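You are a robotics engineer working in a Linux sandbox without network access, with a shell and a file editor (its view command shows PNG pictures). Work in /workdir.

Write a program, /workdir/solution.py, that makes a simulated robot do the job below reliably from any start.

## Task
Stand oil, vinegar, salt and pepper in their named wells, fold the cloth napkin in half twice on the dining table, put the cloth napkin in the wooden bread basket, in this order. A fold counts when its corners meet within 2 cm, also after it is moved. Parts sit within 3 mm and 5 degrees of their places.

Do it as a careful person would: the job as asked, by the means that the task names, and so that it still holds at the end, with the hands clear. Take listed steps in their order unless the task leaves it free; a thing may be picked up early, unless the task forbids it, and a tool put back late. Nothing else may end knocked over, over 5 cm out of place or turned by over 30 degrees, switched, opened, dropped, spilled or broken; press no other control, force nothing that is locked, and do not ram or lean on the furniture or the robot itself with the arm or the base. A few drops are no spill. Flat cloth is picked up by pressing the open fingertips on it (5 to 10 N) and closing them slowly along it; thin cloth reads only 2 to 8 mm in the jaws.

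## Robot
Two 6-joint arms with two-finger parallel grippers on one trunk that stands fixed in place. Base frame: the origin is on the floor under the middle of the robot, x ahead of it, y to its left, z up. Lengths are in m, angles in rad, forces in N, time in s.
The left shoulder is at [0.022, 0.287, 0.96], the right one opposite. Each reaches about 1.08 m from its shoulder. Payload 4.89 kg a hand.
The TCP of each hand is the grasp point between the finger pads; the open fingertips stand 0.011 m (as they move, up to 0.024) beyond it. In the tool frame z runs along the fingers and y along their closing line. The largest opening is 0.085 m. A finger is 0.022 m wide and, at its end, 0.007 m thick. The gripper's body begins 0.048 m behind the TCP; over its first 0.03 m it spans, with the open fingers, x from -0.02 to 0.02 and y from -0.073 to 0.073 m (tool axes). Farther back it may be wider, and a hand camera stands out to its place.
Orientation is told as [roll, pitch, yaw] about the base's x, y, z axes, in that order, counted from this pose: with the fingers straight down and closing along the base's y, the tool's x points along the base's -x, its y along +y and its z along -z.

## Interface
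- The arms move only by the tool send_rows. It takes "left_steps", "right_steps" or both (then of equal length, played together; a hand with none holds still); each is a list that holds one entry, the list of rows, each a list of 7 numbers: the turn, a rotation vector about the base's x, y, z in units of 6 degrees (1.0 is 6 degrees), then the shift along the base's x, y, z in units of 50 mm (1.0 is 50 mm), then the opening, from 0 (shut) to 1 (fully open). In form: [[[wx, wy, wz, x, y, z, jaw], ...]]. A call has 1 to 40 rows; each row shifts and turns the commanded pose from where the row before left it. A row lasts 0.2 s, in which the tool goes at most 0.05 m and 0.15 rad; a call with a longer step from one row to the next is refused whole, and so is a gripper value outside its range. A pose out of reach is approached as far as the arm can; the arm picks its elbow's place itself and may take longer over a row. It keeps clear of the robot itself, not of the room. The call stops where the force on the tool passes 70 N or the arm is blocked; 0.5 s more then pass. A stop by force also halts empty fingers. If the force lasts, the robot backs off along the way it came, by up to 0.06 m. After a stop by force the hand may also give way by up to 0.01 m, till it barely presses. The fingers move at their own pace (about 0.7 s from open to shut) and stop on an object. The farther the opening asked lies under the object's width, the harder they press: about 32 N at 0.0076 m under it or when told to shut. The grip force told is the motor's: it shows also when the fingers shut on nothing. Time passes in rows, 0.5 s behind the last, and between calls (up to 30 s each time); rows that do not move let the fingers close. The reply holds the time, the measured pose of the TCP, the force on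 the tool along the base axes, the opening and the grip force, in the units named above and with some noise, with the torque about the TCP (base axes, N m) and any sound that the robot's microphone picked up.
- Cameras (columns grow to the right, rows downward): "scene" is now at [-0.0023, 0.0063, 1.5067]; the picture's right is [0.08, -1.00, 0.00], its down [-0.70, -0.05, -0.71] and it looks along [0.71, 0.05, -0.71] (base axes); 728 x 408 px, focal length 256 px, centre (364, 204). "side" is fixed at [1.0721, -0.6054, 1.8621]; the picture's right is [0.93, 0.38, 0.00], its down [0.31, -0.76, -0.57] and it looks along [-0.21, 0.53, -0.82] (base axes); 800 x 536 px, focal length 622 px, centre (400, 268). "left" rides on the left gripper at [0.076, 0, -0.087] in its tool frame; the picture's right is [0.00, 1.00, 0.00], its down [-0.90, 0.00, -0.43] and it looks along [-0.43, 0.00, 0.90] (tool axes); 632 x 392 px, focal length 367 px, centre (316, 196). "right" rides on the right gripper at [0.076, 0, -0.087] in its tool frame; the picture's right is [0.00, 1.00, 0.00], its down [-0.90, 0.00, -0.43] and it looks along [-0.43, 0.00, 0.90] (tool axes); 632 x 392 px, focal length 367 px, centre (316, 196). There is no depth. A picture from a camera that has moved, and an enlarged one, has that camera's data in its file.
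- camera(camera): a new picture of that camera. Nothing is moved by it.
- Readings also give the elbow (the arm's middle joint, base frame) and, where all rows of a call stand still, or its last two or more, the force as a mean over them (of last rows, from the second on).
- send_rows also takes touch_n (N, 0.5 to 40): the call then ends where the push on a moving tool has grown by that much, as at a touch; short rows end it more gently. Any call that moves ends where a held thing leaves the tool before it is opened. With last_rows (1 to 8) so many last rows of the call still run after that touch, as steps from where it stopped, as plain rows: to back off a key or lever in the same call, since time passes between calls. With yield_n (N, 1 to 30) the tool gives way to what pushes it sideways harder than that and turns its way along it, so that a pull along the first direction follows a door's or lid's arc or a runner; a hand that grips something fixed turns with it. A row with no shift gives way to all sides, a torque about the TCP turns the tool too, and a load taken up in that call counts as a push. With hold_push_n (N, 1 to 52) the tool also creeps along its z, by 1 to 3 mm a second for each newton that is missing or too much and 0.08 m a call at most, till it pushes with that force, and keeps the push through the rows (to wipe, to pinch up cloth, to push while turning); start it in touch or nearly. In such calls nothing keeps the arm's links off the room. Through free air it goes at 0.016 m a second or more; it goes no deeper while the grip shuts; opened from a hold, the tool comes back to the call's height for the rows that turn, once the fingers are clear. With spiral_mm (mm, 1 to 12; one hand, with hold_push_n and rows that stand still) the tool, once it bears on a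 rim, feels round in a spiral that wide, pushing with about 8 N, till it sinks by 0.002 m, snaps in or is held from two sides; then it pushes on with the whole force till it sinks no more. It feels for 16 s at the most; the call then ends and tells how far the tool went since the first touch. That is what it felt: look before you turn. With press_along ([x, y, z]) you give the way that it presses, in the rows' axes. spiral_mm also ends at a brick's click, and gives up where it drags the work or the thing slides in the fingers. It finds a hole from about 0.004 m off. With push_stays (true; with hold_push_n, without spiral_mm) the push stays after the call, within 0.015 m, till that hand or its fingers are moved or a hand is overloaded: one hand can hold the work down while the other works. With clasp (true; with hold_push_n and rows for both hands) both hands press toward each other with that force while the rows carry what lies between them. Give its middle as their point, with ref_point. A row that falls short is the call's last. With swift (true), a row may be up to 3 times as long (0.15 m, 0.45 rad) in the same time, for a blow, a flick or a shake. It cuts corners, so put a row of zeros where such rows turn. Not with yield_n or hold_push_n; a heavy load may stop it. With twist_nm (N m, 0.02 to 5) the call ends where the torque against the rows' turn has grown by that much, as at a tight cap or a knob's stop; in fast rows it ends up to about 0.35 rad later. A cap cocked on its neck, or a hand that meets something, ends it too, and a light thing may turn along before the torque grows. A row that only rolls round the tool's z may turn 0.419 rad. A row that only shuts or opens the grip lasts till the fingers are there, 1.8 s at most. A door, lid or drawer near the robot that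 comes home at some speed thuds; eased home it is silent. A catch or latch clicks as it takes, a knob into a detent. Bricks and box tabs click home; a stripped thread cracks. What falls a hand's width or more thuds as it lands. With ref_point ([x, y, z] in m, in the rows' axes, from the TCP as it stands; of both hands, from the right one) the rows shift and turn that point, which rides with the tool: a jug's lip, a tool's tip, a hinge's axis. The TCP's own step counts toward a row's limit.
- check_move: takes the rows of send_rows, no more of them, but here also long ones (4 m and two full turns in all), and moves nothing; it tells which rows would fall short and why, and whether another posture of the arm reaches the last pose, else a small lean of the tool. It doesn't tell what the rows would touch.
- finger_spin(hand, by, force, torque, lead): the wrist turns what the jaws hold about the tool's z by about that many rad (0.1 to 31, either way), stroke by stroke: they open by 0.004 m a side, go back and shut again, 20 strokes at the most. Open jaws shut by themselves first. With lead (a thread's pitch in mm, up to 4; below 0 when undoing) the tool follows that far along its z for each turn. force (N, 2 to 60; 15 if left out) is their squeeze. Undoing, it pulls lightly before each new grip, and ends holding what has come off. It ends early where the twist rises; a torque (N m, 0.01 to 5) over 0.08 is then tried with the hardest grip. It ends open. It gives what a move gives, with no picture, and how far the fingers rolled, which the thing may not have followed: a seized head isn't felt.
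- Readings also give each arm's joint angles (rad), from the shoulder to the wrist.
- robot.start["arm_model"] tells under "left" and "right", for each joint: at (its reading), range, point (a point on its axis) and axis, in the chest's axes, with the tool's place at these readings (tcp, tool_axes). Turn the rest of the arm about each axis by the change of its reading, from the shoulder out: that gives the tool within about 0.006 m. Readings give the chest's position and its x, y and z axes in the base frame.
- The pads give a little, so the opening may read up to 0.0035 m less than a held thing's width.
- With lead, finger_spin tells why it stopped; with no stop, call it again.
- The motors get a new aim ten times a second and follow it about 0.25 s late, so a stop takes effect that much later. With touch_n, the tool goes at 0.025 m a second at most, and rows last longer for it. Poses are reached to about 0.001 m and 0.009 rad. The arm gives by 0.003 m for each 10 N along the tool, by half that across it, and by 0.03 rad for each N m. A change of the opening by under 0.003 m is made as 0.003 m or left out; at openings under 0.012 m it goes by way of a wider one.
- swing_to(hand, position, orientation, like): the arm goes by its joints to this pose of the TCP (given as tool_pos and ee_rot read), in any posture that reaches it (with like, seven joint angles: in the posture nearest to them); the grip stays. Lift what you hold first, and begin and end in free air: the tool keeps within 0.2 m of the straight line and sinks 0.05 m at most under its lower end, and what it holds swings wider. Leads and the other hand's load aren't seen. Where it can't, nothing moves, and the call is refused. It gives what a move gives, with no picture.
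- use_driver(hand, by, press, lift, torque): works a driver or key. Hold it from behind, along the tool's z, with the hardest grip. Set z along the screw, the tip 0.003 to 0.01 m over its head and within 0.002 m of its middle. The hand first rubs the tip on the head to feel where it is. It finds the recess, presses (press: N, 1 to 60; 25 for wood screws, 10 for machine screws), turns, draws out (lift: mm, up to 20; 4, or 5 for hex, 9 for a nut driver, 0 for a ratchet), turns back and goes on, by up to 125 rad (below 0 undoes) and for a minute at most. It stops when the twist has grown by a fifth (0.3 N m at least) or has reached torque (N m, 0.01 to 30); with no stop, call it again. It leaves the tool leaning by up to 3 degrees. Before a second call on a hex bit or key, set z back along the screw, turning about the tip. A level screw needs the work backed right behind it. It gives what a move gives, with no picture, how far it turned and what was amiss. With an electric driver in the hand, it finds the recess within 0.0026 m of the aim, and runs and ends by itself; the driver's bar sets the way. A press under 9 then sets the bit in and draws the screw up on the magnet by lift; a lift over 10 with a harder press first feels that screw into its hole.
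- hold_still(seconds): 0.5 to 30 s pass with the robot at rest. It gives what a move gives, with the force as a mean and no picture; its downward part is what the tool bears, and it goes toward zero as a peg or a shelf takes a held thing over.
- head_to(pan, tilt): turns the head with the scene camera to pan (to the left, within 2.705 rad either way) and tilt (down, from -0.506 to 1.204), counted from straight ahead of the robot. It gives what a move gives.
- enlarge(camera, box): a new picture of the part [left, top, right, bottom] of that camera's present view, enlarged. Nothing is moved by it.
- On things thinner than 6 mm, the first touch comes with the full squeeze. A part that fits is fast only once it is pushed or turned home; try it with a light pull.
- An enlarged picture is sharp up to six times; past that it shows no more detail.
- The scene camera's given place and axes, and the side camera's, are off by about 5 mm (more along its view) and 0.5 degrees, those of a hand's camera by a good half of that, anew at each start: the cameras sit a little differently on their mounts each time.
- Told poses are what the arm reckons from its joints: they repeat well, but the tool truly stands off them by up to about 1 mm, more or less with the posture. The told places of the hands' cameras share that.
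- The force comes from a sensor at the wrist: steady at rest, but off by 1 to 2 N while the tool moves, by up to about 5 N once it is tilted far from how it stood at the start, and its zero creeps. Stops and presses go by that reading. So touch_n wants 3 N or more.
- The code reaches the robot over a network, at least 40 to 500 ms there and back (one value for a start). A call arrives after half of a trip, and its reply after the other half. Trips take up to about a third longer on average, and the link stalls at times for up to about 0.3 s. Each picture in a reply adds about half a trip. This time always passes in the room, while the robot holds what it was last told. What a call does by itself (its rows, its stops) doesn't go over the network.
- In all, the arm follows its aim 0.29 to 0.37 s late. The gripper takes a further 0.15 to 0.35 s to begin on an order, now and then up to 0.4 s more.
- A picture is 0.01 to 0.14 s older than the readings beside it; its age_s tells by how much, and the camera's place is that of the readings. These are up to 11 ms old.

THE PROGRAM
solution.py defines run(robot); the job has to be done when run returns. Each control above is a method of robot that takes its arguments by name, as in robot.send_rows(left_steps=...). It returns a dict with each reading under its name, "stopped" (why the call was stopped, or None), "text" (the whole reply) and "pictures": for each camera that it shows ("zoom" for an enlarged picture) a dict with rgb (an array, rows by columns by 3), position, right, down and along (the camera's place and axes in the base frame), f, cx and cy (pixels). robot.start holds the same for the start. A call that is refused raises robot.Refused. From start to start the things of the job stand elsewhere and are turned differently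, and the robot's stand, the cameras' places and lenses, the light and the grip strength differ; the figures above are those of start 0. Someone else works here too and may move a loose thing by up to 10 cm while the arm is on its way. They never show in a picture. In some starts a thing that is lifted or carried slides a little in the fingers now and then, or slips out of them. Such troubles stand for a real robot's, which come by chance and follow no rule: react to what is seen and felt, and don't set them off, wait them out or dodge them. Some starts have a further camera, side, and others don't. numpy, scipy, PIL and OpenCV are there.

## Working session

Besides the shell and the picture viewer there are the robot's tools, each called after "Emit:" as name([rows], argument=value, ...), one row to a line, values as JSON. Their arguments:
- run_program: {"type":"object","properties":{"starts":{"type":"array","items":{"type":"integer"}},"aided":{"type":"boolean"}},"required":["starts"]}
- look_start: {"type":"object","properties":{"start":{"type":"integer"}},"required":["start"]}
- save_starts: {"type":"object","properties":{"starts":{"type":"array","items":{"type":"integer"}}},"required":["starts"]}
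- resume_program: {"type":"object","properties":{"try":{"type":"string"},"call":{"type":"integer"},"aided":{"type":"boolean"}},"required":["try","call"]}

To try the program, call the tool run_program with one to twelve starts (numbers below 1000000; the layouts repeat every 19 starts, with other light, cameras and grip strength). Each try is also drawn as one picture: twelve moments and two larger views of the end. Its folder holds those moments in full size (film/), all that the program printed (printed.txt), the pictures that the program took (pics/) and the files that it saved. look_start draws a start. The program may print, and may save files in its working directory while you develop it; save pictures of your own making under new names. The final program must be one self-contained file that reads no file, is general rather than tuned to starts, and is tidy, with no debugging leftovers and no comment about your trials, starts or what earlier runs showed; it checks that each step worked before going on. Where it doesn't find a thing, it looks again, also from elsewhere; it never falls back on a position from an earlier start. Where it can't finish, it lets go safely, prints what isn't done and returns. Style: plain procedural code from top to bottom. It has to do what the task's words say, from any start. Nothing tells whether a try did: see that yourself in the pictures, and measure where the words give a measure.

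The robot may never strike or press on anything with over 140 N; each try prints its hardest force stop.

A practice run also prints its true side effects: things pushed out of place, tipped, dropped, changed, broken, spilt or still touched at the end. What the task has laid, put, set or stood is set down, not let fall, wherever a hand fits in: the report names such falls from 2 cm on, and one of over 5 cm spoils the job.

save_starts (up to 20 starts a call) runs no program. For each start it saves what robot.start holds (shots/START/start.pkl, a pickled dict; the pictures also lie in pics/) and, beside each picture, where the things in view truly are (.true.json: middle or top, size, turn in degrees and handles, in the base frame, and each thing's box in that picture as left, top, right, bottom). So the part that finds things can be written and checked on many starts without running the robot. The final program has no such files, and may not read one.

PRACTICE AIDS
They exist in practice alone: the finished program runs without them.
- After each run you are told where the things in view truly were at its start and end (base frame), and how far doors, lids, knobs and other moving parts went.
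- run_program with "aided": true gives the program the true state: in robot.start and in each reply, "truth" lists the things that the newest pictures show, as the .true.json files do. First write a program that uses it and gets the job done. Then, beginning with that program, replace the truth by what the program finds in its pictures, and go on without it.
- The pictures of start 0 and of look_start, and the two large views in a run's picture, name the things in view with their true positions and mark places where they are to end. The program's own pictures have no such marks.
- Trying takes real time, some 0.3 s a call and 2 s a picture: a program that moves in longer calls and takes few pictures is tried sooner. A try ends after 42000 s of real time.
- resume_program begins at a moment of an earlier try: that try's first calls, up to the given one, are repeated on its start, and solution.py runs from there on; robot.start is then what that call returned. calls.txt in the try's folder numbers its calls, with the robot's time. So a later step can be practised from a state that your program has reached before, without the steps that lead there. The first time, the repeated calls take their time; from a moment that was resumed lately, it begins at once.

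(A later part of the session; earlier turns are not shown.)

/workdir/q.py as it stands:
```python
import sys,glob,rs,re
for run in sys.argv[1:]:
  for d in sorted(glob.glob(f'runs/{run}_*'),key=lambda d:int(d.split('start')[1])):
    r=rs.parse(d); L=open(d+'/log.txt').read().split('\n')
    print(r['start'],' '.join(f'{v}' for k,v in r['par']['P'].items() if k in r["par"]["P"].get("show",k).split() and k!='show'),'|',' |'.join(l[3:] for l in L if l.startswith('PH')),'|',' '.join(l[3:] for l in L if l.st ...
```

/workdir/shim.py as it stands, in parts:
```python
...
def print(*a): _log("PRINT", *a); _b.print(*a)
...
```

Emit:
run_program(starts=[651,653,654,655,656,657,658,659,660,661,663,664], aided=true)

```text
start 651: the program ran to its end; ended at 81 s after 45 calls; force stops 0; side effects: none; picture: runs/029_start651/film.png
truly, at the start (base frame, m): oil cruet middle [0.925, -0.285, 0.816], turned 0.0 degrees; vinegar cruet middle [0.85, -0.195, 0.816], turned 0.0 degrees; salt cellar middle [0.925, -0.195, 0.803], turned 0.0 degrees; pepper pot middle [0.85, -0.285, 0.803], turned 0.0 degrees; cloth napkin middle [0.821, 0.051, 0.751], its own corners [[0.686, -0.125, 0.751], [0.985, -0.085, 0.751], [0.952, 0.217, 0.751], [0.651, 0.177, 0.751]], 100% lying open; dining table top [1.0, 0.05, 0.75], turned 0.0 degrees; wooden bread basket top [0.789, 0.403, 0.754], turned -66.0 degrees; cruet stand middle [0.72, -0.24, 0.779], turned -90.0 degrees; wooden bread basket middle [0.789, 0.403, 0.77], turned -66.0 degrees
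truly, at the end (base frame, m): oil cruet middle [0.925, -0.285, 0.816], turned 0.0 degrees; vinegar cruet middle [0.85, -0.195, 0.816], turned 0.0 degrees; salt cellar middle [0.925, -0.195, 0.803], turned 0.0 degrees; pepper pot middle [0.85, -0.285, 0.803], turned 0.0 degrees; cloth napkin middle [0.788, 0.4, 0.76], its own corners [[0.889, 0.367, 0.757], [0.884, 0.371, 0.76], [0.873, 0.371, 0.755], [0.885, 0.366, 0.754]], 25% lying open; dining table top [1.0, 0.05, 0.75], turned 0.0 degrees; wooden bread basket top [0.789, 0.403, 0.754], turned -66.0 degrees; wooden bread basket middle [0.789, 0.403, 0.77], turned -66.0 degrees; cruet stand middle [0.72, -0.24, 0.779], turned -90.0 degrees; blue gym shorts middle [0.82, 0.748, 0.785], its own corners (two of the hem, then the upper outer ends) [[0.851, 0.791, 0.755], [0.753, 0.771, 0.755], [0.754, 0.809, 0.774], [0.83, 0.858, 0.756]], the middle of its top edge [0.734, 0.746, 0.807], 21% lying open; shallow washing basket middle [0.81, 0.74, 0.772], turned 0.0 degrees; cruet board middle [0.8, -0.24, 0.758], turned -90.0 degrees
truly, parts that move: green mailer right front ear turns from 90 (shut) to 0 (open) degrees: -0 at the start, -0 to -0 on the way, -0 at the end; green mailer front wall turns from 90 (shut) to 0 (open) degrees: 0 at the start, 0 to 0 on the way, 0 at the end; green mailer left front ear turns from 90 (shut) to 0 (open) degrees: -0 at the start, -0 to -0 on the way, -0 at the end; green mailer left inner wall turns from 90 (shut) to 0 (open) degrees: 0 at the start, 0 to 0 on the way, 0 at the end

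start 653: the program ran to its end; ended at 76 s after 45 calls; force stops 0; side effects: none; picture: runs/029_start653/film.png
truly, at the start (base frame, m): oil cruet middle [0.925, -0.285, 0.816], turned 0.0 degrees; vinegar cruet middle [0.85, -0.195, 0.816], turned 0.0 degrees; salt cellar middle [0.925, -0.195, 0.803], turned 0.0 degrees; pepper pot middle [0.85, -0.285, 0.803], turned 0.0 degrees; cloth napkin middle [0.821, 0.051, 0.751], its own corners [[0.686, -0.125, 0.751], [0.985, -0.085, 0.751], [0.952, 0.217, 0.751], [0.651, 0.177, 0.751]], 100% lying open; dining table top [1.0, 0.05, 0.75], turned 0.0 degrees; wooden bread basket top [0.778, 0.388, 0.754], turned -64.0 degrees; cruet stand middle [0.72, -0.24, 0.779], turned -90.0 degrees; cruet board middle [0.8, -0.24, 0.758], turned -90.0 degrees
truly, at the end (base frame, m): oil cruet middle [0.925, -0.285, 0.816], turned 0.0 degrees; vinegar cruet middle [0.85, -0.195, 0.816], turned 0.0 degrees; salt cellar middle [0.925, -0.195, 0.803], turned 0.0 degrees; pepper pot middle [0.85, -0.285, 0.803], turned 0.0 degrees; cloth napkin middle [0.776, 0.383, 0.758], its own corners [[0.877, 0.342, 0.756], [0.872, 0.347, 0.76], [0.869, 0.337, 0.755], [0.869, 0.344, 0.756]], 26% lying open; dining table top [1.0, 0.05, 0.75], turned 0.0 degrees; wooden bread basket top [0.778, 0.388, 0.754], turned -64.0 degrees; wooden bread basket middle [0.778, 0.388, 0.77], turned -64.0 degrees; cruet stand middle [0.72, -0.24, 0.779], turned -90.0 degrees; blue gym shorts middle [0.82, 0.748, 0.785], its own corners (two of the hem, then the upper outer ends) [[0.851, 0.791, 0.755], [0.753, 0.771, 0.755], [0.754, 0.809, 0.774], [0.83, 0.858, 0.756]], the middle of its top edge [0.734, 0.746, 0.807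], 21% lying open; shallow washing basket middle [0.81, 0.74, 0.772], turned 0.0 degrees; cruet board middle [0.8, -0.24, 0.758], turned -90.0 degrees
truly, parts that move: green mailer right front ear turns from 90 (shut) to 0 (open) degrees: -0 at the start, -0 to -0 on the way, -0 at the end; green mailer front wall turns from 90 (shut) to 0 (open) degrees: 0 at the start, 0 to 0 on the way, 0 at the end; green mailer left front ear turns from 90 (shut) to 0 (open) degrees: -0 at the start, -0 to -0 on the way, -0 at the end; green mailer left outer wall turns from 90 (shut) to 0 (open) degrees: -0 at the start, -0 to -0 on the way, -0 at the end; green mailer left inner wall turns from 90 (shut) to 0 (open) degrees: 0 at the start, 0 to 0 on the way, 0 at the end

start 654: the program ran to its end; ended at 99 s after 46 calls; force stops 0; side effects: none; picture: runs/029_start654/film.png
truly, at the start (base frame, m): oil cruet middle [0.925, -0.285, 0.816], turned 0.0 degrees; vinegar cruet middle [0.85, -0.195, 0.816], turned 0.0 degrees; salt cellar middle [0.925, -0.195, 0.803], turned 0.0 degrees; pepper pot middle [0.85, -0.285, 0.803], turned 0.0 degrees; cloth napkin middle [0.821, 0.051, 0.751], its own corners [[0.686, -0.125, 0.751], [0.985, -0.085, 0.751], [0.952, 0.217, 0.751], [0.651, 0.177, 0.751]], 100% lying open; dining table top [1.0, 0.05, 0.75], turned 0.0 degrees; wooden bread basket top [0.781, 0.388, 0.754], turned -119.0 degrees; cruet stand middle [0.72, -0.24, 0.779], turned -90.0 degrees; cruet board middle [0.8, -0.24, 0.758], turned -90.0 degrees
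truly, at the end (base frame, m): oil cruet middle [0.925, -0.285, 0.816], turned 0.0 degrees; vinegar cruet middle [0.85, -0.195, 0.816], turned 0.0 degrees; salt cellar middle [0.925, -0.195, 0.803], turned 0.0 degrees; pepper pot middle [0.85, -0.285, 0.803], turned 0.0 degrees; cloth napkin middle [0.779, 0.382, 0.758], its own corners [[0.808, 0.276, 0.756], [0.796, 0.286, 0.76], [0.802, 0.279, 0.755], [0.801, 0.283, 0.755]], 26% lying open; dining table top [1.0, 0.05, 0.75], turned 0.0 degrees; wooden bread basket top [0.781, 0.388, 0.754], turned -119.0 degrees; wooden bread basket middle [0.781, 0.388, 0.77], turned -119.0 degrees; cruet stand middle [0.72, -0.24, 0.779], turned -90.0 degrees; blue gym shorts middle [0.82, 0.748, 0.785], its own corners (two of the hem, then the upper outer ends) [[0.851, 0.791, 0.755], [0.753, 0.771, 0.755], [0.754, 0.809, 0.774], [0.83, 0.858, 0.756]], the middle of its top edge [0.734, 0.746, 0.807], 21% lying open; shallow washing basket middle [0.81, 0.74, 0.772], turned 0.0 degrees; cruet board middle [0.8, -0.24, 0.758], turned -90.0 degrees
truly, parts that move: green mailer right front ear turns from 90 (shut) to 0 (open) degrees: -0 at the start, -0 to -0 on the way, -0 at the end; green mailer front wall turns from 90 (shut) to 0 (open) degrees: 0 at the start, 0 to 0 on the way, 0 at the end; green mailer left front ear turns from 90 (shut) to 0 (open) degrees: -0 at the start, -0 to -0 on the way, -0 at the end

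start 655: the program ran to its end; ended at 87 s after 45 calls; force stops 0; side effects: none; picture: runs/029_start655/film.png
truly, at the start (base frame, m): oil cruet middle [0.925, -0.285, 0.816], turned 0.0 degrees; vinegar cruet middle [0.85, -0.195, 0.816], turned 0.0 degrees; salt cellar middle [0.925, -0.195, 0.803], turned 0.0 degrees; pepper pot middle [0.85, -0.285, 0.803], turned 0.0 degrees; cloth napkin middle [0.821, 0.051, 0.751], its own corners [[0.686, -0.125, 0.751], [0.985, -0.085, 0.751], [0.952, 0.217, 0.751], [0.651, 0.177, 0.751]], 100% lying open; dining table top [1.0, 0.05, 0.75], turned 0.0 degrees; wooden bread basket top [0.773, 0.377, 0.754], turned -112.0 degrees; cruet stand middle [0.72, -0.24, 0.779], turned -90.0 degrees; cruet board middle [0.8, -0.24, 0.758], turned -90.0 degrees; wooden bread basket middle [0.773, 0.377, 0.77], turned -112.0 degrees
truly, at the end (base frame, m): oil cruet middle [0.925, -0.285, 0.816], turned 0.0 degrees; vinegar cruet middle [0.85, -0.195, 0.816], turned 0.0 degrees; salt cellar middle [0.925, -0.195, 0.803], turned 0.0 degrees; pepper pot middle [0.85, -0.285, 0.803], turned 0.0 degrees; cloth napkin middle [0.77, 0.375, 0.758], its own corners [[0.811, 0.277, 0.756], [0.812, 0.284, 0.76], [0.805, 0.274, 0.755], [0.801, 0.278, 0.756]], 26% lying open; dining table top [1.0, 0.05, 0.75], turned 0.0 degrees; wooden bread basket top [0.773, 0.377, 0.754], turned -112.0 degrees; wooden bread basket middle [0.773, 0.377, 0.77], turned -112.0 degrees; cruet stand middle [0.72, -0.24, 0.779], turned -90.0 degrees; blue gym shorts middle [0.82, 0.748, 0.785], its own corners (two of the hem, then the upper outer ends) [[0.851, 0.791, 0.755], [0.753, 0.771, 0.755], [0.754, 0.809, 0.774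], [0.83, 0.858, 0.756]], the middle of its top edge [0.734, 0.746, 0.807], 21% lying open; shallow washing basket middle [0.81, 0.74, 0.772], turned 0.0 degrees; cruet board middle [0.8, -0.24, 0.758], turned -90.0 degrees
truly, parts that move: green mailer right front ear turns from 90 (shut) to 0 (open) degrees: -0 at the start, -0 to -0 on the way, -0 at the end; green mailer front wall turns from 90 (shut) to 0 (open) degrees: 0 at the start, 0 to 0 on the way, 0 at the end; green mailer left front ear turns from 90 (shut) to 0 (open) degrees: -0 at the start, -0 to -0 on the way, -0 at the end

start 656: the program ran to its end; ended at 83 s after 45 calls; force stops 0; side effects: none; picture: runs/029_start656/film.png
truly, at the start (base frame, m): oil cruet middle [0.925, -0.285, 0.816], turned 0.0 degrees; vinegar cruet middle [0.85, -0.195, 0.816], turned 0.0 degrees; salt cellar middle [0.925, -0.195, 0.803], turned 0.0 degrees; pepper pot middle [0.85, -0.285, 0.803], turned 0.0 degrees; cloth napkin middle [0.821, 0.051, 0.751], its own corners [[0.686, -0.125, 0.751], [0.985, -0.085, 0.751], [0.952, 0.217, 0.751], [0.651, 0.177, 0.751]], 100% lying open; dining table top [1.0, 0.05, 0.75], turned 0.0 degrees; wooden bread basket top [0.746, 0.381, 0.754], turned -83.0 degrees; cruet stand middle [0.72, -0.24, 0.779], turned -90.0 degrees; cruet board middle [0.8, -0.24, 0.758], turned -90.0 degrees; wooden bread basket middle [0.746, 0.381, 0.77], turned -83.0 degrees
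truly, at the end (base frame, m): oil cruet middle [0.925, -0.285, 0.816], turned 0.0 degrees; vinegar cruet middle [0.85, -0.195, 0.816], turned 0.0 degrees; salt cellar middle [0.925, -0.195, 0.803], turned 0.0 degrees; pepper pot middle [0.85, -0.285, 0.803], turned 0.0 degrees; cloth napkin middle [0.743, 0.376, 0.76], its own corners [[0.826, 0.304, 0.755], [0.829, 0.32, 0.759], [0.816, 0.306, 0.755], [0.811, 0.309, 0.756]], 25% lying open; dining table top [1.0, 0.05, 0.75], turned 0.0 degrees; wooden bread basket top [0.746, 0.381, 0.754], turned -83.0 degrees; wooden bread basket middle [0.746, 0.381, 0.77], turned -83.0 degrees; cruet stand middle [0.72, -0.24, 0.779], turned -90.0 degrees; blue gym shorts middle [0.82, 0.748, 0.785], its own corners (two of the hem, then the upper outer ends) [[0.851, 0.791, 0.755], [0.753, 0.771, 0.755], [0.754, 0.809, 0.774], [0.83, 0.858, 0.756]], the middle of its top edge [0.734, 0.746, 0.807], 21% lying open; shallow washing basket middle [0.81, 0.74, 0.772], turned 0.0 degrees; cruet board middle [0.8, -0.24, 0.758], turned -90.0 degrees
truly, parts that move: green mailer right front ear turns from 90 (shut) to 0 (open) degrees: -0 at the start, -0 to -0 on the way, -0 at the end; green mailer front wall turns from 90 (shut) to 0 (open) degrees: 0 at the start, 0 to 0 on the way, 0 at the end; green mailer left front ear turns from 90 (shut) to 0 (open) degrees: -0 at the start, -0 to -0 on the way, -0 at the end; green mailer left inner wall turns from 90 (shut) to 0 (open) degrees: 0 at the start, 0 to 0 on the way, 0 at the end

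start 657: the program ran to its end; ended at 100 s after 45 calls; force stops 0; side effects: none; picture: runs/029_start657/film.png
truly, at the start (base frame, m): oil cruet middle [0.925, -0.285, 0.816], turned 0.0 degrees; vinegar cruet middle [0.85, -0.195, 0.816], turned 0.0 degrees; salt cellar middle [0.925, -0.195, 0.803], turned 0.0 degrees; pepper pot middle [0.85, -0.285, 0.803], turned 0.0 degrees; cloth napkin middle [0.821, 0.051, 0.751], its own corners [[0.686, -0.125, 0.751], [0.985, -0.085, 0.751], [0.952, 0.217, 0.751], [0.651, 0.177, 0.751]], 100% lying open; dining table top [1.0, 0.05, 0.75], turned 0.0 degrees; wooden bread basket top [0.82, 0.366, 0.754], turned -85.0 degrees; cruet stand middle [0.72, -0.24, 0.779], turned -90.0 degrees; cruet board middle [0.8, -0.24, 0.758], turned -90.0 degrees
truly, at the end (base frame, m): oil cruet middle [0.925, -0.285, 0.816], turned 0.0 degrees; vinegar cruet middle [0.85, -0.195, 0.816], turned 0.0 degrees; salt cellar middle [0.925, -0.195, 0.803], turned 0.0 degrees; pepper pot middle [0.85, -0.285, 0.803], turned 0.0 degrees; cloth napkin middle [0.816, 0.364, 0.758], its own corners [[0.888, 0.291, 0.757], [0.885, 0.297, 0.759], [0.899, 0.291, 0.755], [0.894, 0.292, 0.756]], 27% lying open; dining table top [1.0, 0.05, 0.75], turned 0.0 degrees; wooden bread basket top [0.82, 0.366, 0.754], turned -85.0 degrees; wooden bread basket middle [0.82, 0.366, 0.77], turned -85.0 degrees; cruet stand middle [0.72, -0.24, 0.779], turned -90.0 degrees; blue gym shorts middle [0.82, 0.748, 0.785], its own corners (two of the hem, then the upper outer ends) [[0.851, 0.791, 0.755], [0.753, 0.771, 0.755], [0.754, 0.809, 0.774], [0.83, 0.858, 0.756]], the middle of its top edge [0.734, 0.746, 0.807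], 21% lying open; shallow washing basket middle [0.81, 0.74, 0.772], turned 0.0 degrees; cruet board middle [0.8, -0.24, 0.758], turned -90.0 degrees
truly, parts that move: green mailer right front ear turns from 90 (shut) to 0 (open) degrees: -0 at the start, -0 to -0 on the way, -0 at the end; green mailer front wall turns from 90 (shut) to 0 (open) degrees: 0 at the start, 0 to 0 on the way, 0 at the end; green mailer left front ear turns from 90 (shut) to 0 (open) degrees: -0 at the start, -0 to -0 on the way, -0 at the end

start 658: the program ran to its end; ended at 82 s after 45 calls; force stops 0; side effects: none; picture: runs/029_start658/film.png
truly, at the start (base frame, m): oil cruet middle [0.925, -0.285, 0.816], turned 0.0 degrees; vinegar cruet middle [0.85, -0.195, 0.816], turned 0.0 degrees; salt cellar middle [0.925, -0.195, 0.803], turned 0.0 degrees; pepper pot middle [0.85, -0.285, 0.803], turned 0.0 degrees; cloth napkin middle [0.821, 0.051, 0.751], its own corners [[0.686, -0.125, 0.751], [0.985, -0.085, 0.751], [0.952, 0.217, 0.751], [0.651, 0.177, 0.751]], 100% lying open; dining table top [1.0, 0.05, 0.75], turned 0.0 degrees; wooden bread basket top [0.751, 0.364, 0.754], turned -91.0 degrees; cruet stand middle [0.72, -0.24, 0.779], turned -90.0 degrees; cruet board middle [0.8, -0.24, 0.758], turned -90.0 degrees
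truly, at the end (base frame, m): oil cruet middle [0.925, -0.285, 0.816], turned 0.0 degrees; vinegar cruet middle [0.85, -0.195, 0.816], turned 0.0 degrees; salt cellar middle [0.925, -0.195, 0.803], turned 0.0 degrees; pepper pot middle [0.85, -0.285, 0.803], turned 0.0 degrees; cloth napkin middle [0.749, 0.347, 0.757], its own corners [[0.828, 0.273, 0.755], [0.83, 0.289, 0.758], [0.812, 0.258, 0.756], [0.813, 0.263, 0.756]], 28% lying open; dining table top [1.0, 0.05, 0.75], turned 0.0 degrees; wooden bread basket top [0.751, 0.364, 0.754], turned -91.0 degrees; wooden bread basket middle [0.751, 0.364, 0.77], turned -91.0 degrees; cruet stand middle [0.72, -0.24, 0.779], turned -90.0 degrees; blue gym shorts middle [0.82, 0.748, 0.785], its own corners (two of the hem, then the upper outer ends) [[0.851, 0.791, 0.755], [0.753, 0.771, 0.755], [0.754, 0.809, 0.774], [0.83, 0.858, 0.756]], the middle of its top edge [0.734, 0.746, 0.807], 21% lying open; shallow washing basket middle [0.81, 0.74, 0.772], turned 0.0 degrees; cruet board middle [0.8, -0.24, 0.758], turned -90.0 degrees
truly, parts that move: green mailer right front ear turns from 90 (shut) to 0 (open) degrees: -0 at the start, -0 to -0 on the way, -0 at the end; green mailer front wall turns from 90 (shut) to 0 (open) degrees: 0 at the start, 0 to 0 on the way, 0 at the end; green mailer left front ear turns from 90 (shut) to 0 (open) degrees: -0 at the start, -0 to -0 on the way, -0 at the end

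start 659: the program ran to its end; ended at 85 s after 45 calls; force stops 0; side effects: none; picture: runs/029_start659/film.png
truly, at the start (base frame, m): oil cruet middle [0.925, -0.285, 0.816], turned 0.0 degrees; vinegar cruet middle [0.85, -0.195, 0.816], turned 0.0 degrees; salt cellar middle [0.925, -0.195, 0.803], turned 0.0 degrees; pepper pot middle [0.85, -0.285, 0.803], turned 0.0 degrees; cloth napkin middle [0.821, 0.051, 0.751], its own corners [[0.686, -0.125, 0.751], [0.985, -0.085, 0.751], [0.952, 0.217, 0.751], [0.651, 0.177, 0.751]], 100% lying open; dining table top [1.0, 0.05, 0.75], turned 0.0 degrees; wooden bread basket top [0.745, 0.385, 0.754], turned -87.0 degrees; cruet stand middle [0.72, -0.24, 0.779], turned -90.0 degrees; cruet board middle [0.8, -0.24, 0.758], turned -90.0 degrees
truly, at the end (base frame, m): oil cruet middle [0.925, -0.285, 0.816], turned 0.0 degrees; vinegar cruet middle [0.85, -0.195, 0.816], turned 0.0 degrees; salt cellar middle [0.925, -0.195, 0.803], turned 0.0 degrees; pepper pot middle [0.85, -0.285, 0.803], turned 0.0 degrees; cloth napkin middle [0.746, 0.38, 0.758], its own corners [[0.83, 0.307, 0.755], [0.826, 0.321, 0.759], [0.808, 0.298, 0.756], [0.816, 0.307, 0.755]], 26% lying open; dining table top [1.0, 0.05, 0.75], turned 0.0 degrees; wooden bread basket top [0.745, 0.385, 0.754], turned -87.0 degrees; wooden bread basket middle [0.745, 0.385, 0.77], turned -87.0 degrees; cruet stand middle [0.72, -0.24, 0.779], turned -90.0 degrees; blue gym shorts middle [0.82, 0.748, 0.785], its own corners (two of the hem, then the upper outer ends) [[0.851, 0.791, 0.755], [0.753, 0.771, 0.755], [0.754, 0.809, 0.774], [0.83, 0.858, 0.756]], the middle of its top edge [0.734, 0.746, 0.807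], 21% lying open; shallow washing basket middle [0.81, 0.74, 0.772], turned 0.0 degrees; cruet board middle [0.8, -0.24, 0.758], turned -90.0 degrees
truly, parts that move: green mailer right front ear turns from 90 (shut) to 0 (open) degrees: -0 at the start, -0 to -0 on the way, -0 at the end; green mailer front wall turns from 90 (shut) to 0 (open) degrees: 0 at the start, 0 to 0 on the way, 0 at the end; green mailer left front ear turns from 90 (shut) to 0 (open) degrees: -0 at the start, -0 to -0 on the way, -0 at the end

start 660: the program ran to its end; ended at 79 s after 44 calls; force stops 0; side effects: none; picture: runs/029_start660/film.png
truly, at the start (base frame, m): oil cruet middle [0.925, -0.285, 0.816], turned 0.0 degrees; vinegar cruet middle [0.85, -0.195, 0.816], turned 0.0 degrees; salt cellar middle [0.925, -0.195, 0.803], turned 0.0 degrees; pepper pot middle [0.85, -0.285, 0.803], turned 0.0 degrees; cloth napkin middle [0.821, 0.051, 0.751], its own corners [[0.686, -0.125, 0.751], [0.985, -0.085, 0.751], [0.952, 0.217, 0.751], [0.651, 0.177, 0.751]], 100% lying open; dining table top [1.0, 0.05, 0.75], turned 0.0 degrees; wooden bread basket top [0.768, 0.347, 0.754], turned -93.0 degrees; cruet stand middle [0.72, -0.24, 0.779], turned -90.0 degrees; cruet board middle [0.8, -0.24, 0.758], turned -90.0 degrees; wooden bread basket middle [0.768, 0.347, 0.77], turned -93.0 degrees
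truly, at the end (base frame, m): oil cruet middle [0.925, -0.285, 0.816], turned 0.0 degrees; vinegar cruet middle [0.85, -0.195, 0.816], turned 0.0 degrees; salt cellar middle [0.925, -0.195, 0.803], turned 0.0 degrees; pepper pot middle [0.85, -0.285, 0.803], turned 0.0 degrees; cloth napkin middle [0.766, 0.337, 0.759], its own corners [[0.827, 0.254, 0.756], [0.819, 0.259, 0.759], [0.843, 0.258, 0.755], [0.833, 0.257, 0.755]], 26% lying open; dining table top [1.0, 0.05, 0.75], turned 0.0 degrees; wooden bread basket top [0.768, 0.347, 0.754], turned -93.0 degrees; wooden bread basket middle [0.768, 0.347, 0.77], turned -93.0 degrees; cruet stand middle [0.72, -0.24, 0.779], turned -90.0 degrees; cruet board middle [0.8, -0.24, 0.758], turned -90.0 degrees; blue gym shorts middle [0.82, 0.748, 0.785], its own corners (two of the hem, then the upper outer ends) [[0.851, 0.791, 0.755], [0.753, 0.771, 0.755], [0.754, 0.809, 0.774], [0.83, 0.858, 0.756]], the middle of its top edge [0.734, 0.746, 0.807], 21% lying open; shallow washing basket middle [0.81, 0.74, 0.772], turned 0.0 degrees
truly, parts that move: green mailer right front ear turns from 90 (shut) to 0 (open) degrees: -0 at the start, -0 to -0 on the way, -0 at the end; green mailer front wall turns from 90 (shut) to 0 (open) degrees: 0 at the start, 0 to 0 on the way, 0 at the end; green mailer left front ear turns from 90 (shut) to 0 (open) degrees: -0 at the start, -0 to -0 on the way, -0 at the end; green mailer left outer wall turns from 90 (shut) to 0 (open) degrees: -0 at the start, -0 to -0 on the way, -0 at the end; green mailer left inner wall turns from 90 (shut) to 0 (open) degrees: 0 at the start, 0 to 0 on the way, 0 at the end

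start 661: the program ran to its end; ended at 96 s after 45 calls; force stops 0; side effects: none; picture: runs/029_start661/film.png
truly, at the start (base frame, m): oil cruet middle [0.925, -0.285, 0.816], turned 0.0 degrees; vinegar cruet middle [0.85, -0.195, 0.816], turned 0.0 degrees; salt cellar middle [0.925, -0.195, 0.803], turned 0.0 degrees; pepper pot middle [0.85, -0.285, 0.803], turned 0.0 degrees; cloth napkin middle [0.821, 0.051, 0.751], its own corners [[0.686, -0.125, 0.751], [0.985, -0.085, 0.751], [0.952, 0.217, 0.751], [0.651, 0.177, 0.751]], 100% lying open; dining table top [1.0, 0.05, 0.75], turned 0.0 degrees; wooden bread basket top [0.797, 0.402, 0.754], turned -113.0 degrees; cruet stand middle [0.72, -0.24, 0.779], turned -90.0 degrees
truly, at the end (base frame, m): oil cruet middle [0.925, -0.285, 0.816], turned 0.0 degrees; vinegar cruet middle [0.85, -0.195, 0.816], turned 0.0 degrees; salt cellar middle [0.925, -0.195, 0.803], turned 0.0 degrees; pepper pot middle [0.85, -0.285, 0.803], turned 0.0 degrees; cloth napkin middle [0.794, 0.399, 0.757], its own corners [[0.843, 0.302, 0.755], [0.842, 0.308, 0.759], [0.822, 0.297, 0.756], [0.826, 0.303, 0.756]], 27% lying open; dining table top [1.0, 0.05, 0.75], turned 0.0 degrees; wooden bread basket top [0.797, 0.402, 0.754], turned -113.0 degrees; wooden bread basket middle [0.797, 0.402, 0.77], turned -113.0 degrees; cruet stand middle [0.72, -0.24, 0.779], turned -90.0 degrees; blue gym shorts middle [0.82, 0.748, 0.785], its own corners (two of the hem, then the upper outer ends) [[0.851, 0.791, 0.755], [0.753, 0.771, 0.755], [0.754, 0.809, 0.774], [0.83, 0.858, 0.756]], the middle of its top edge [0.734, 0.746, 0.807], 21% lying open; shallow washing basket middle [0.81,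 0.74, 0.772], turned 0.0 degrees; cruet board middle [0.8, -0.24, 0.758], turned -90.0 degrees
truly, parts that move: green mailer right front ear turns from 90 (shut) to 0 (open) degrees: -0 at the start, -0 to -0 on the way, -0 at the end; green mailer front wall turns from 90 (shut) to 0 (open) degrees: 0 at the start, 0 to 0 on the way, 0 at the end; green mailer left front ear turns from 90 (shut) to 0 (open) degrees: -0 at the start, -0 to -0 on the way, -0 at the end

start 663: the program ran to its end; ended at 98 s after 45 calls; force stops 0; side effects: none; picture: runs/029_start663/film.png
truly, at the start (base frame, m): oil cruet middle [0.925, -0.285, 0.816], turned 0.0 degrees; vinegar cruet middle [0.85, -0.195, 0.816], turned 0.0 degrees; salt cellar middle [0.925, -0.195, 0.803], turned 0.0 degrees; pepper pot middle [0.85, -0.285, 0.803], turned 0.0 degrees; cloth napkin middle [0.821, 0.051, 0.751], its own corners [[0.686, -0.125, 0.751], [0.985, -0.085, 0.751], [0.952, 0.217, 0.751], [0.651, 0.177, 0.751]], 100% lying open; dining table top [1.0, 0.05, 0.75], turned 0.0 degrees; wooden bread basket top [0.799, 0.374, 0.754], turned -114.0 degrees; wooden bread basket middle [0.799, 0.374, 0.77], turned -114.0 degrees; cruet stand middle [0.72, -0.24, 0.779], turned -90.0 degrees; cruet board middle [0.8, -0.24, 0.758], turned -90.0 degrees
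truly, at the end (base frame, m): oil cruet middle [0.925, -0.285, 0.816], turned 0.0 degrees; vinegar cruet middle [0.85, -0.195, 0.816], turned 0.0 degrees; salt cellar middle [0.925, -0.195, 0.803], turned 0.0 degrees; pepper pot middle [0.85, -0.285, 0.803], turned 0.0 degrees; cloth napkin middle [0.795, 0.369, 0.758], its own corners [[0.827, 0.264, 0.755], [0.828, 0.27, 0.756], [0.803, 0.268, 0.755], [0.817, 0.273, 0.755]], 26% lying open; dining table top [1.0, 0.05, 0.75], turned 0.0 degrees; wooden bread basket top [0.799, 0.374, 0.754], turned -114.0 degrees; wooden bread basket middle [0.799, 0.374, 0.77], turned -114.0 degrees; cruet stand middle [0.72, -0.24, 0.779], turned -90.0 degrees; blue gym shorts middle [0.82, 0.748, 0.785], its own corners (two of the hem, then the upper outer ends) [[0.851, 0.791, 0.755], [0.753, 0.771, 0.755], [0.754, 0.809, 0.774], [0.83, 0.858, 0.756]], the middle of its top edge [0.734, 0.746, 0.807], 21% lying open; shallow washing basket middle [0.81, 0.74, 0.772], turned 0.0 degrees; cruet board middle [0.8, -0.24, 0.758], turned -90.0 degrees
truly, parts that move: green mailer right front ear turns from 90 (shut) to 0 (open) degrees: -0 at the start, -0 to -0 on the way, -0 at the end; green mailer front wall turns from 90 (shut) to 0 (open) degrees: 0 at the start, 0 to 0 on the way, 0 at the end; green mailer left front ear turns from 90 (shut) to 0 (open) degrees: -0 at the start, -0 to -0 on the way, -0 at the end

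start 664: the program ran to its end; ended at 76 s after 47 calls; force stops 0; side effects: none; picture: runs/029_start664/film.png
truly, at the start (base frame, m): oil cruet middle [0.925, -0.285, 0.816], turned 0.0 degrees; vinegar cruet middle [0.85, -0.195, 0.816], turned 0.0 degrees; salt cellar middle [0.925, -0.195, 0.803], turned 0.0 degrees; pepper pot middle [0.85, -0.285, 0.803], turned 0.0 degrees; cloth napkin middle [0.821, 0.051, 0.751], its own corners [[0.686, -0.125, 0.751], [0.985, -0.085, 0.751], [0.952, 0.217, 0.751], [0.651, 0.177, 0.751]], 100% lying open; dining table top [1.0, 0.05, 0.75], turned 0.0 degrees; wooden bread basket top [0.755, 0.343, 0.754], turned -97.0 degrees; cruet stand middle [0.72, -0.24, 0.779], turned -90.0 degrees; cruet board middle [0.8, -0.24, 0.758], turned -90.0 degrees
truly, at the end (base frame, m): oil cruet middle [0.925, -0.285, 0.816], turned 0.0 degrees; vinegar cruet middle [0.85, -0.195, 0.816], turned 0.0 degrees; salt cellar middle [0.925, -0.195, 0.803], turned 0.0 degrees; pepper pot middle [0.85, -0.285, 0.803], turned 0.0 degrees; cloth napkin middle [0.755, 0.341, 0.758], its own corners [[0.82, 0.25, 0.755], [0.819, 0.259, 0.76], [0.805, 0.254, 0.755], [0.812, 0.261, 0.755]], 25% lying open; dining table top [1.0, 0.05, 0.75], turned 0.0 degrees; wooden bread basket top [0.755, 0.343, 0.754], turned -97.0 degrees; wooden bread basket middle [0.755, 0.343, 0.77], turned -97.0 degrees; cruet stand middle [0.72, -0.24, 0.779], turned -90.0 degrees; cruet board middle [0.8, -0.24, 0.758], turned -90.0 degrees; blue gym shorts middle [0.82, 0.748, 0.785], its own corners (two of the hem, then the upper outer ends) [[0.851, 0.791, 0.755], [0.753, 0.771, 0.755], [0.754, 0.809, 0.774], [0.83, 0.858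, 0.756]], the middle of its top edge [0.734, 0.746, 0.807], 21% lying open; shallow washing basket middle [0.81, 0.74, 0.772], turned 0.0 degrees
truly, parts that move: green mailer right front ear turns from 90 (shut) to 0 (open) degrees: -0 at the start, -0 to -0 on the way, -0 at the end; green mailer front wall turns from 90 (shut) to 0 (open) degrees: 0 at the start, 0 to 0 on the way, 0 at the end; green mailer left front ear turns from 90 (shut) to 0 (open) degrees: -0 at the start, -0 to -0 on the way, -0 at the end
```

```bash
cd /workdir && python3 q.py 029; ls runs/029_start651 | tr '\n' ' '; python3 -c "
import cv2;print(cv2.imread('runs/029_start651/peek_a_right.png').shape)"; ls runs/029_*/peek_a_side.png | wc -l
```

```text
651 0.008 0.065 -0.002 | h 4,10,-8 3,26,-12 5,37,-12 |2 1,-7 -12,1 -5,20 ^27 M28 |3 3,-6 -1,-5 -10,4 ^35 M17 | 2.1! 2.1 2.9 2.5 4.4>3.2 
653 0 0.065 -0.002 | h 3,6,-6 9,10,4 12,12,1 |2 2,-5 3,7 7,6 ^16 M12 |3 2,-7 -4,-1 -7,-8 ^27 M12 | 2.0! 2.0! 2.3 3.9>3.1 
654 0 0.052 -0.002 | h 28,9,1 15,25,-1 27,25,4 |2 12,1 -2,-1 7,5 ^19 M14 |3 15,-3 6,0 9,-3 ^26 M16 | 2.1! 2.1! 6.7>2.3' 3.2 
655 0 0.052 -0.005 | h -1,23,-8 -16,19,-16 -10,21,-16 |2 1,-7 -20,-15 -12,-12 ^34 M25 |3 2,-7 -8,-10 -3,-12 ^27 M13 | 2.1! 2.1! 3.9>2.3 3.2 
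656 0 0.044 -0.002 | h 9,11,-12 9,19,-3 19,16,2 |2 -3,-14 -9,-4 -1,4 ^30 M18 |3 -5,-16 -19,-9 -15,-12 ^35 M21 | 2.1 2.1! 3.5>2.4 2.8 
657 0 0.044 -0.005 | h 4,11,-11 23,35,-10 29,32,-5 |2 -1,-9 3,-5 10,0 ^23 M14 |3 2,-6 9,-6 13,-7 ^27 M16 | 2.1! 2.1 3.9>2.4 3.3 
658 0 0.058 -0.002 | h 5,8,-9 5,15,-2 9,27,2 |2 1,-9 -3,-2 2,3 ^22 M12 |3 -2,-16 -17,-26 -17,-31 ^25 M36 | 2.1! 2.1! 6.0>2.3 4.8>2.3 
659 0 0.058 -0.005 | h 16,8,-15 10,32,-15 20,33,-13 |2 3,-17 -13,-17 -5,-14 ^26 M21 |3 3,-14 -11,-13 -19,-22 ^30 M29 | 2.0! 2.0! 2.8 4.8>3.2 
660 0 0.038 -0.002 | h 12,1,-2 11,15,-5 25,13,5 |2 5,-4 -6,-6 8,6 ^22 M18 |3 8,-5 14,-1 24,0 ^30 M24 | 2.0 2.0! 2.4 2.9! 
661 0 0.038 -0.005 | h -2,12,-8 -21,7,-18 -13,16,-18 |2 2,-4 -24,-14 -16,-13 ^16 M27 |3 3,-5 -13,-11 -14,-18 ^26 M23 | 1.6 2.0! 2.8! 4.4>2.8 
663 0 0.065 0 | h 7,20,-5 7,25,3 12,27,3 |2 3,-5 -7,3 -2,3 ^16 M13 |3 2,-6 -11,-2 -22,-12 ^29 M25 | 2.0 1.5 3.2! 4.1>2.8 
664 0 0.052 0 | h 14,1,-5 11,12,4 16,15,7 |2 2,-7 -8,3 -2,7 ^15 M15 |3 2,-9 -7,1 -13,-7 ^31 M16 | 2.0! 1.7 2.3 5.5>4.1'' 
calls.txt film film.png log.txt peek_a_right.png peek_a_side.png peek_b_right.png peek_b_side.png peek_c_right.png peek_c_side.png peek_d_right.png peek_d_side.png peek_e_right.png peek_e_side.png pics printed.txt solution.py (392, 632, 3)
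12
```

```bash
cd /workdir && cat mont.py; R=runs/029_start; python3 mont.py my/a.png 4 400 ${R}651/peek_a_right.png ${R}653/peek_a_right.png ${R}654/peek_a_right.png ${R}655/peek_a_right.png ${R}656/peek_a_right.png ${R}657/peek_a_right.png ${R}658/peek_a_right.png ${R}659/peek_a_right.png ${R}660/peek_a_right.png ${R}661/peek_a_right.png ${R}663/peek_a_right.png ${R}664/peek_a_right.png;  python3 mont.py my/b.png 4 400 $(ls runs/029_*/peek_b_right.png)
```

```text
import sys,cv2,numpy as np
def mont(files,out,cols=3,w=None,labels=None):
    ims=[cv2.imread(f) if isinstance(f,str) else f for f in files]
    w=w or ims[0].shape[1]
    h=int(ims[0].shape[0]*w/ims[0].shape[1])
    ims=[cv2.resize(i,(w,h),interpolation=cv2.INTER_AREA) for i in ims]
    for k,i in enumerate(ims):
        l=labels[k] if labels else (files[k][-28:] if isinstance(files[k],str) else str(k))
        cv2.putText(i,l,(3,14),0,0.45,(0,0,0),3);cv2.putText(i,l,(3,14),0,0.45,(0,255,255),1)
    while len(ims)%cols: ims.append(np.zeros_like(ims[0]))
    cv2.imwrite(out,np.vstack([np.hstack(ims[i:i+cols]) for i in range(0,len(ims),cols)]))
if __name__=='__main__':
    mont(sys.argv[4:],sys.argv[1],int(sys.argv[2]),int(sys.argv[3]))
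```

View /workdir/my/a.png

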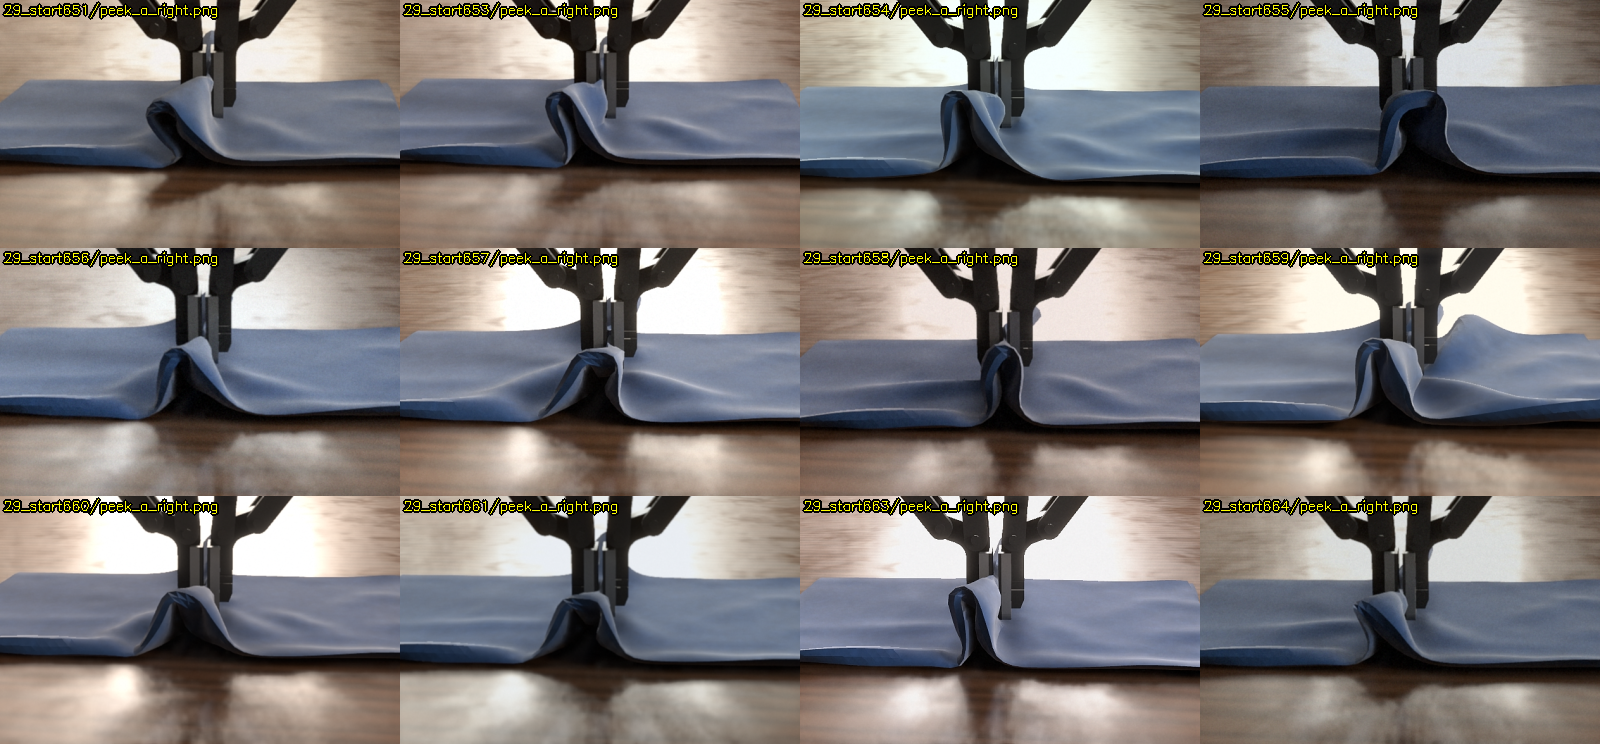

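View /workdir/my/b.png

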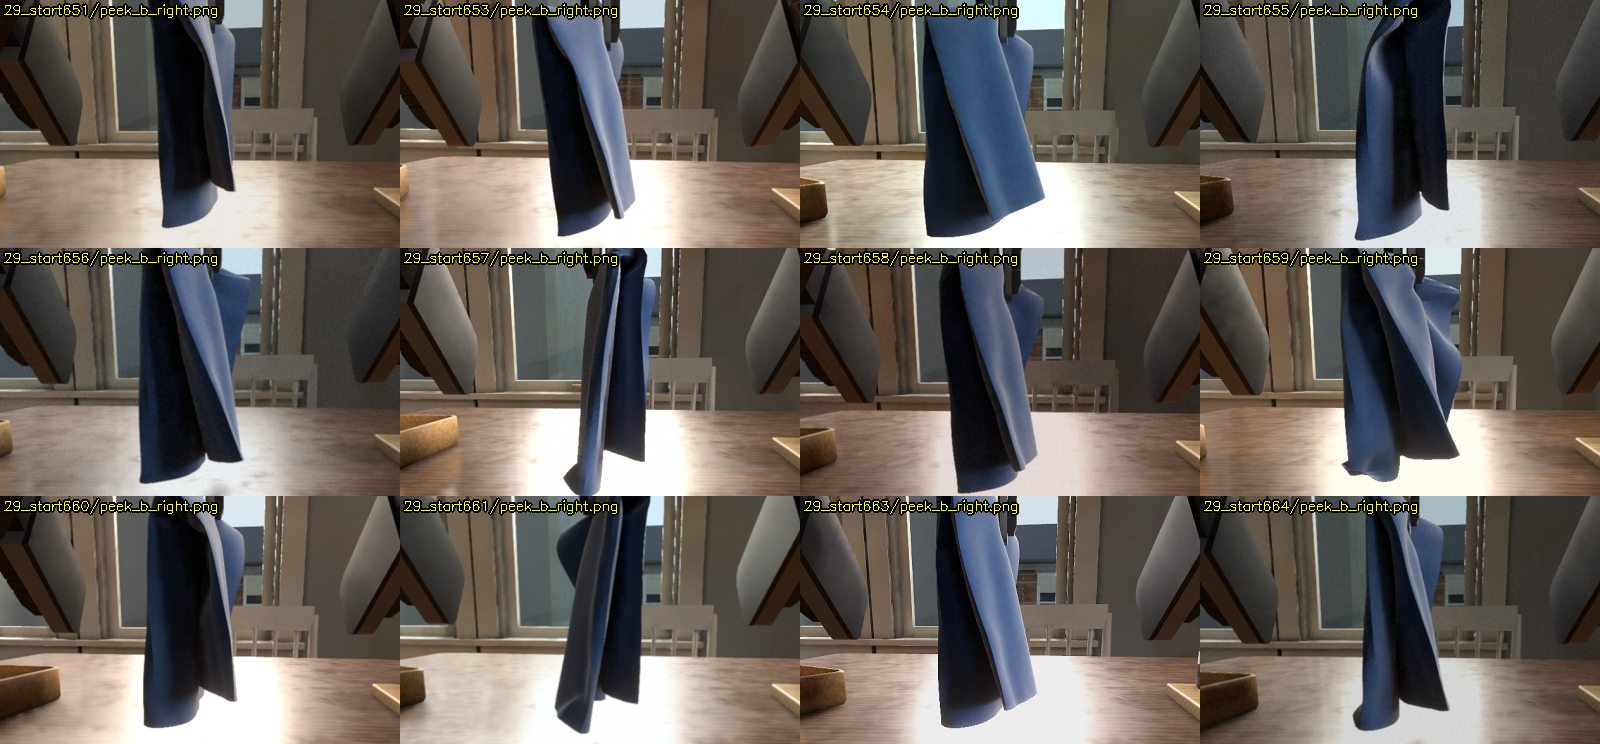

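```bash
cd /workdir; R=runs/029_start; F=""; for s in 653 654 658 663 664 660; do for t in c d e; do F="$F $R$s/peek_${t}_right.png"; done; done; python3 mont.py my/a.png 3 480 $F; grep -h END runs/029_*/log.txt | tr '\n' ' '
```

```text
END wall 1259 cpu 1 END wall 1188 cpu 1 END wall 1461 cpu 2 END wall 1469 cpu 2 END wall 1356 cpu 1 END wall 1506 cpu 2 END wall 1267 cpu 1 END wall 1281 cpu 2 END wall 1249 cpu 2 END wall 1496 cpu 2 END wall 1519 cpu 2 END wall 1186 cpu 2 
```

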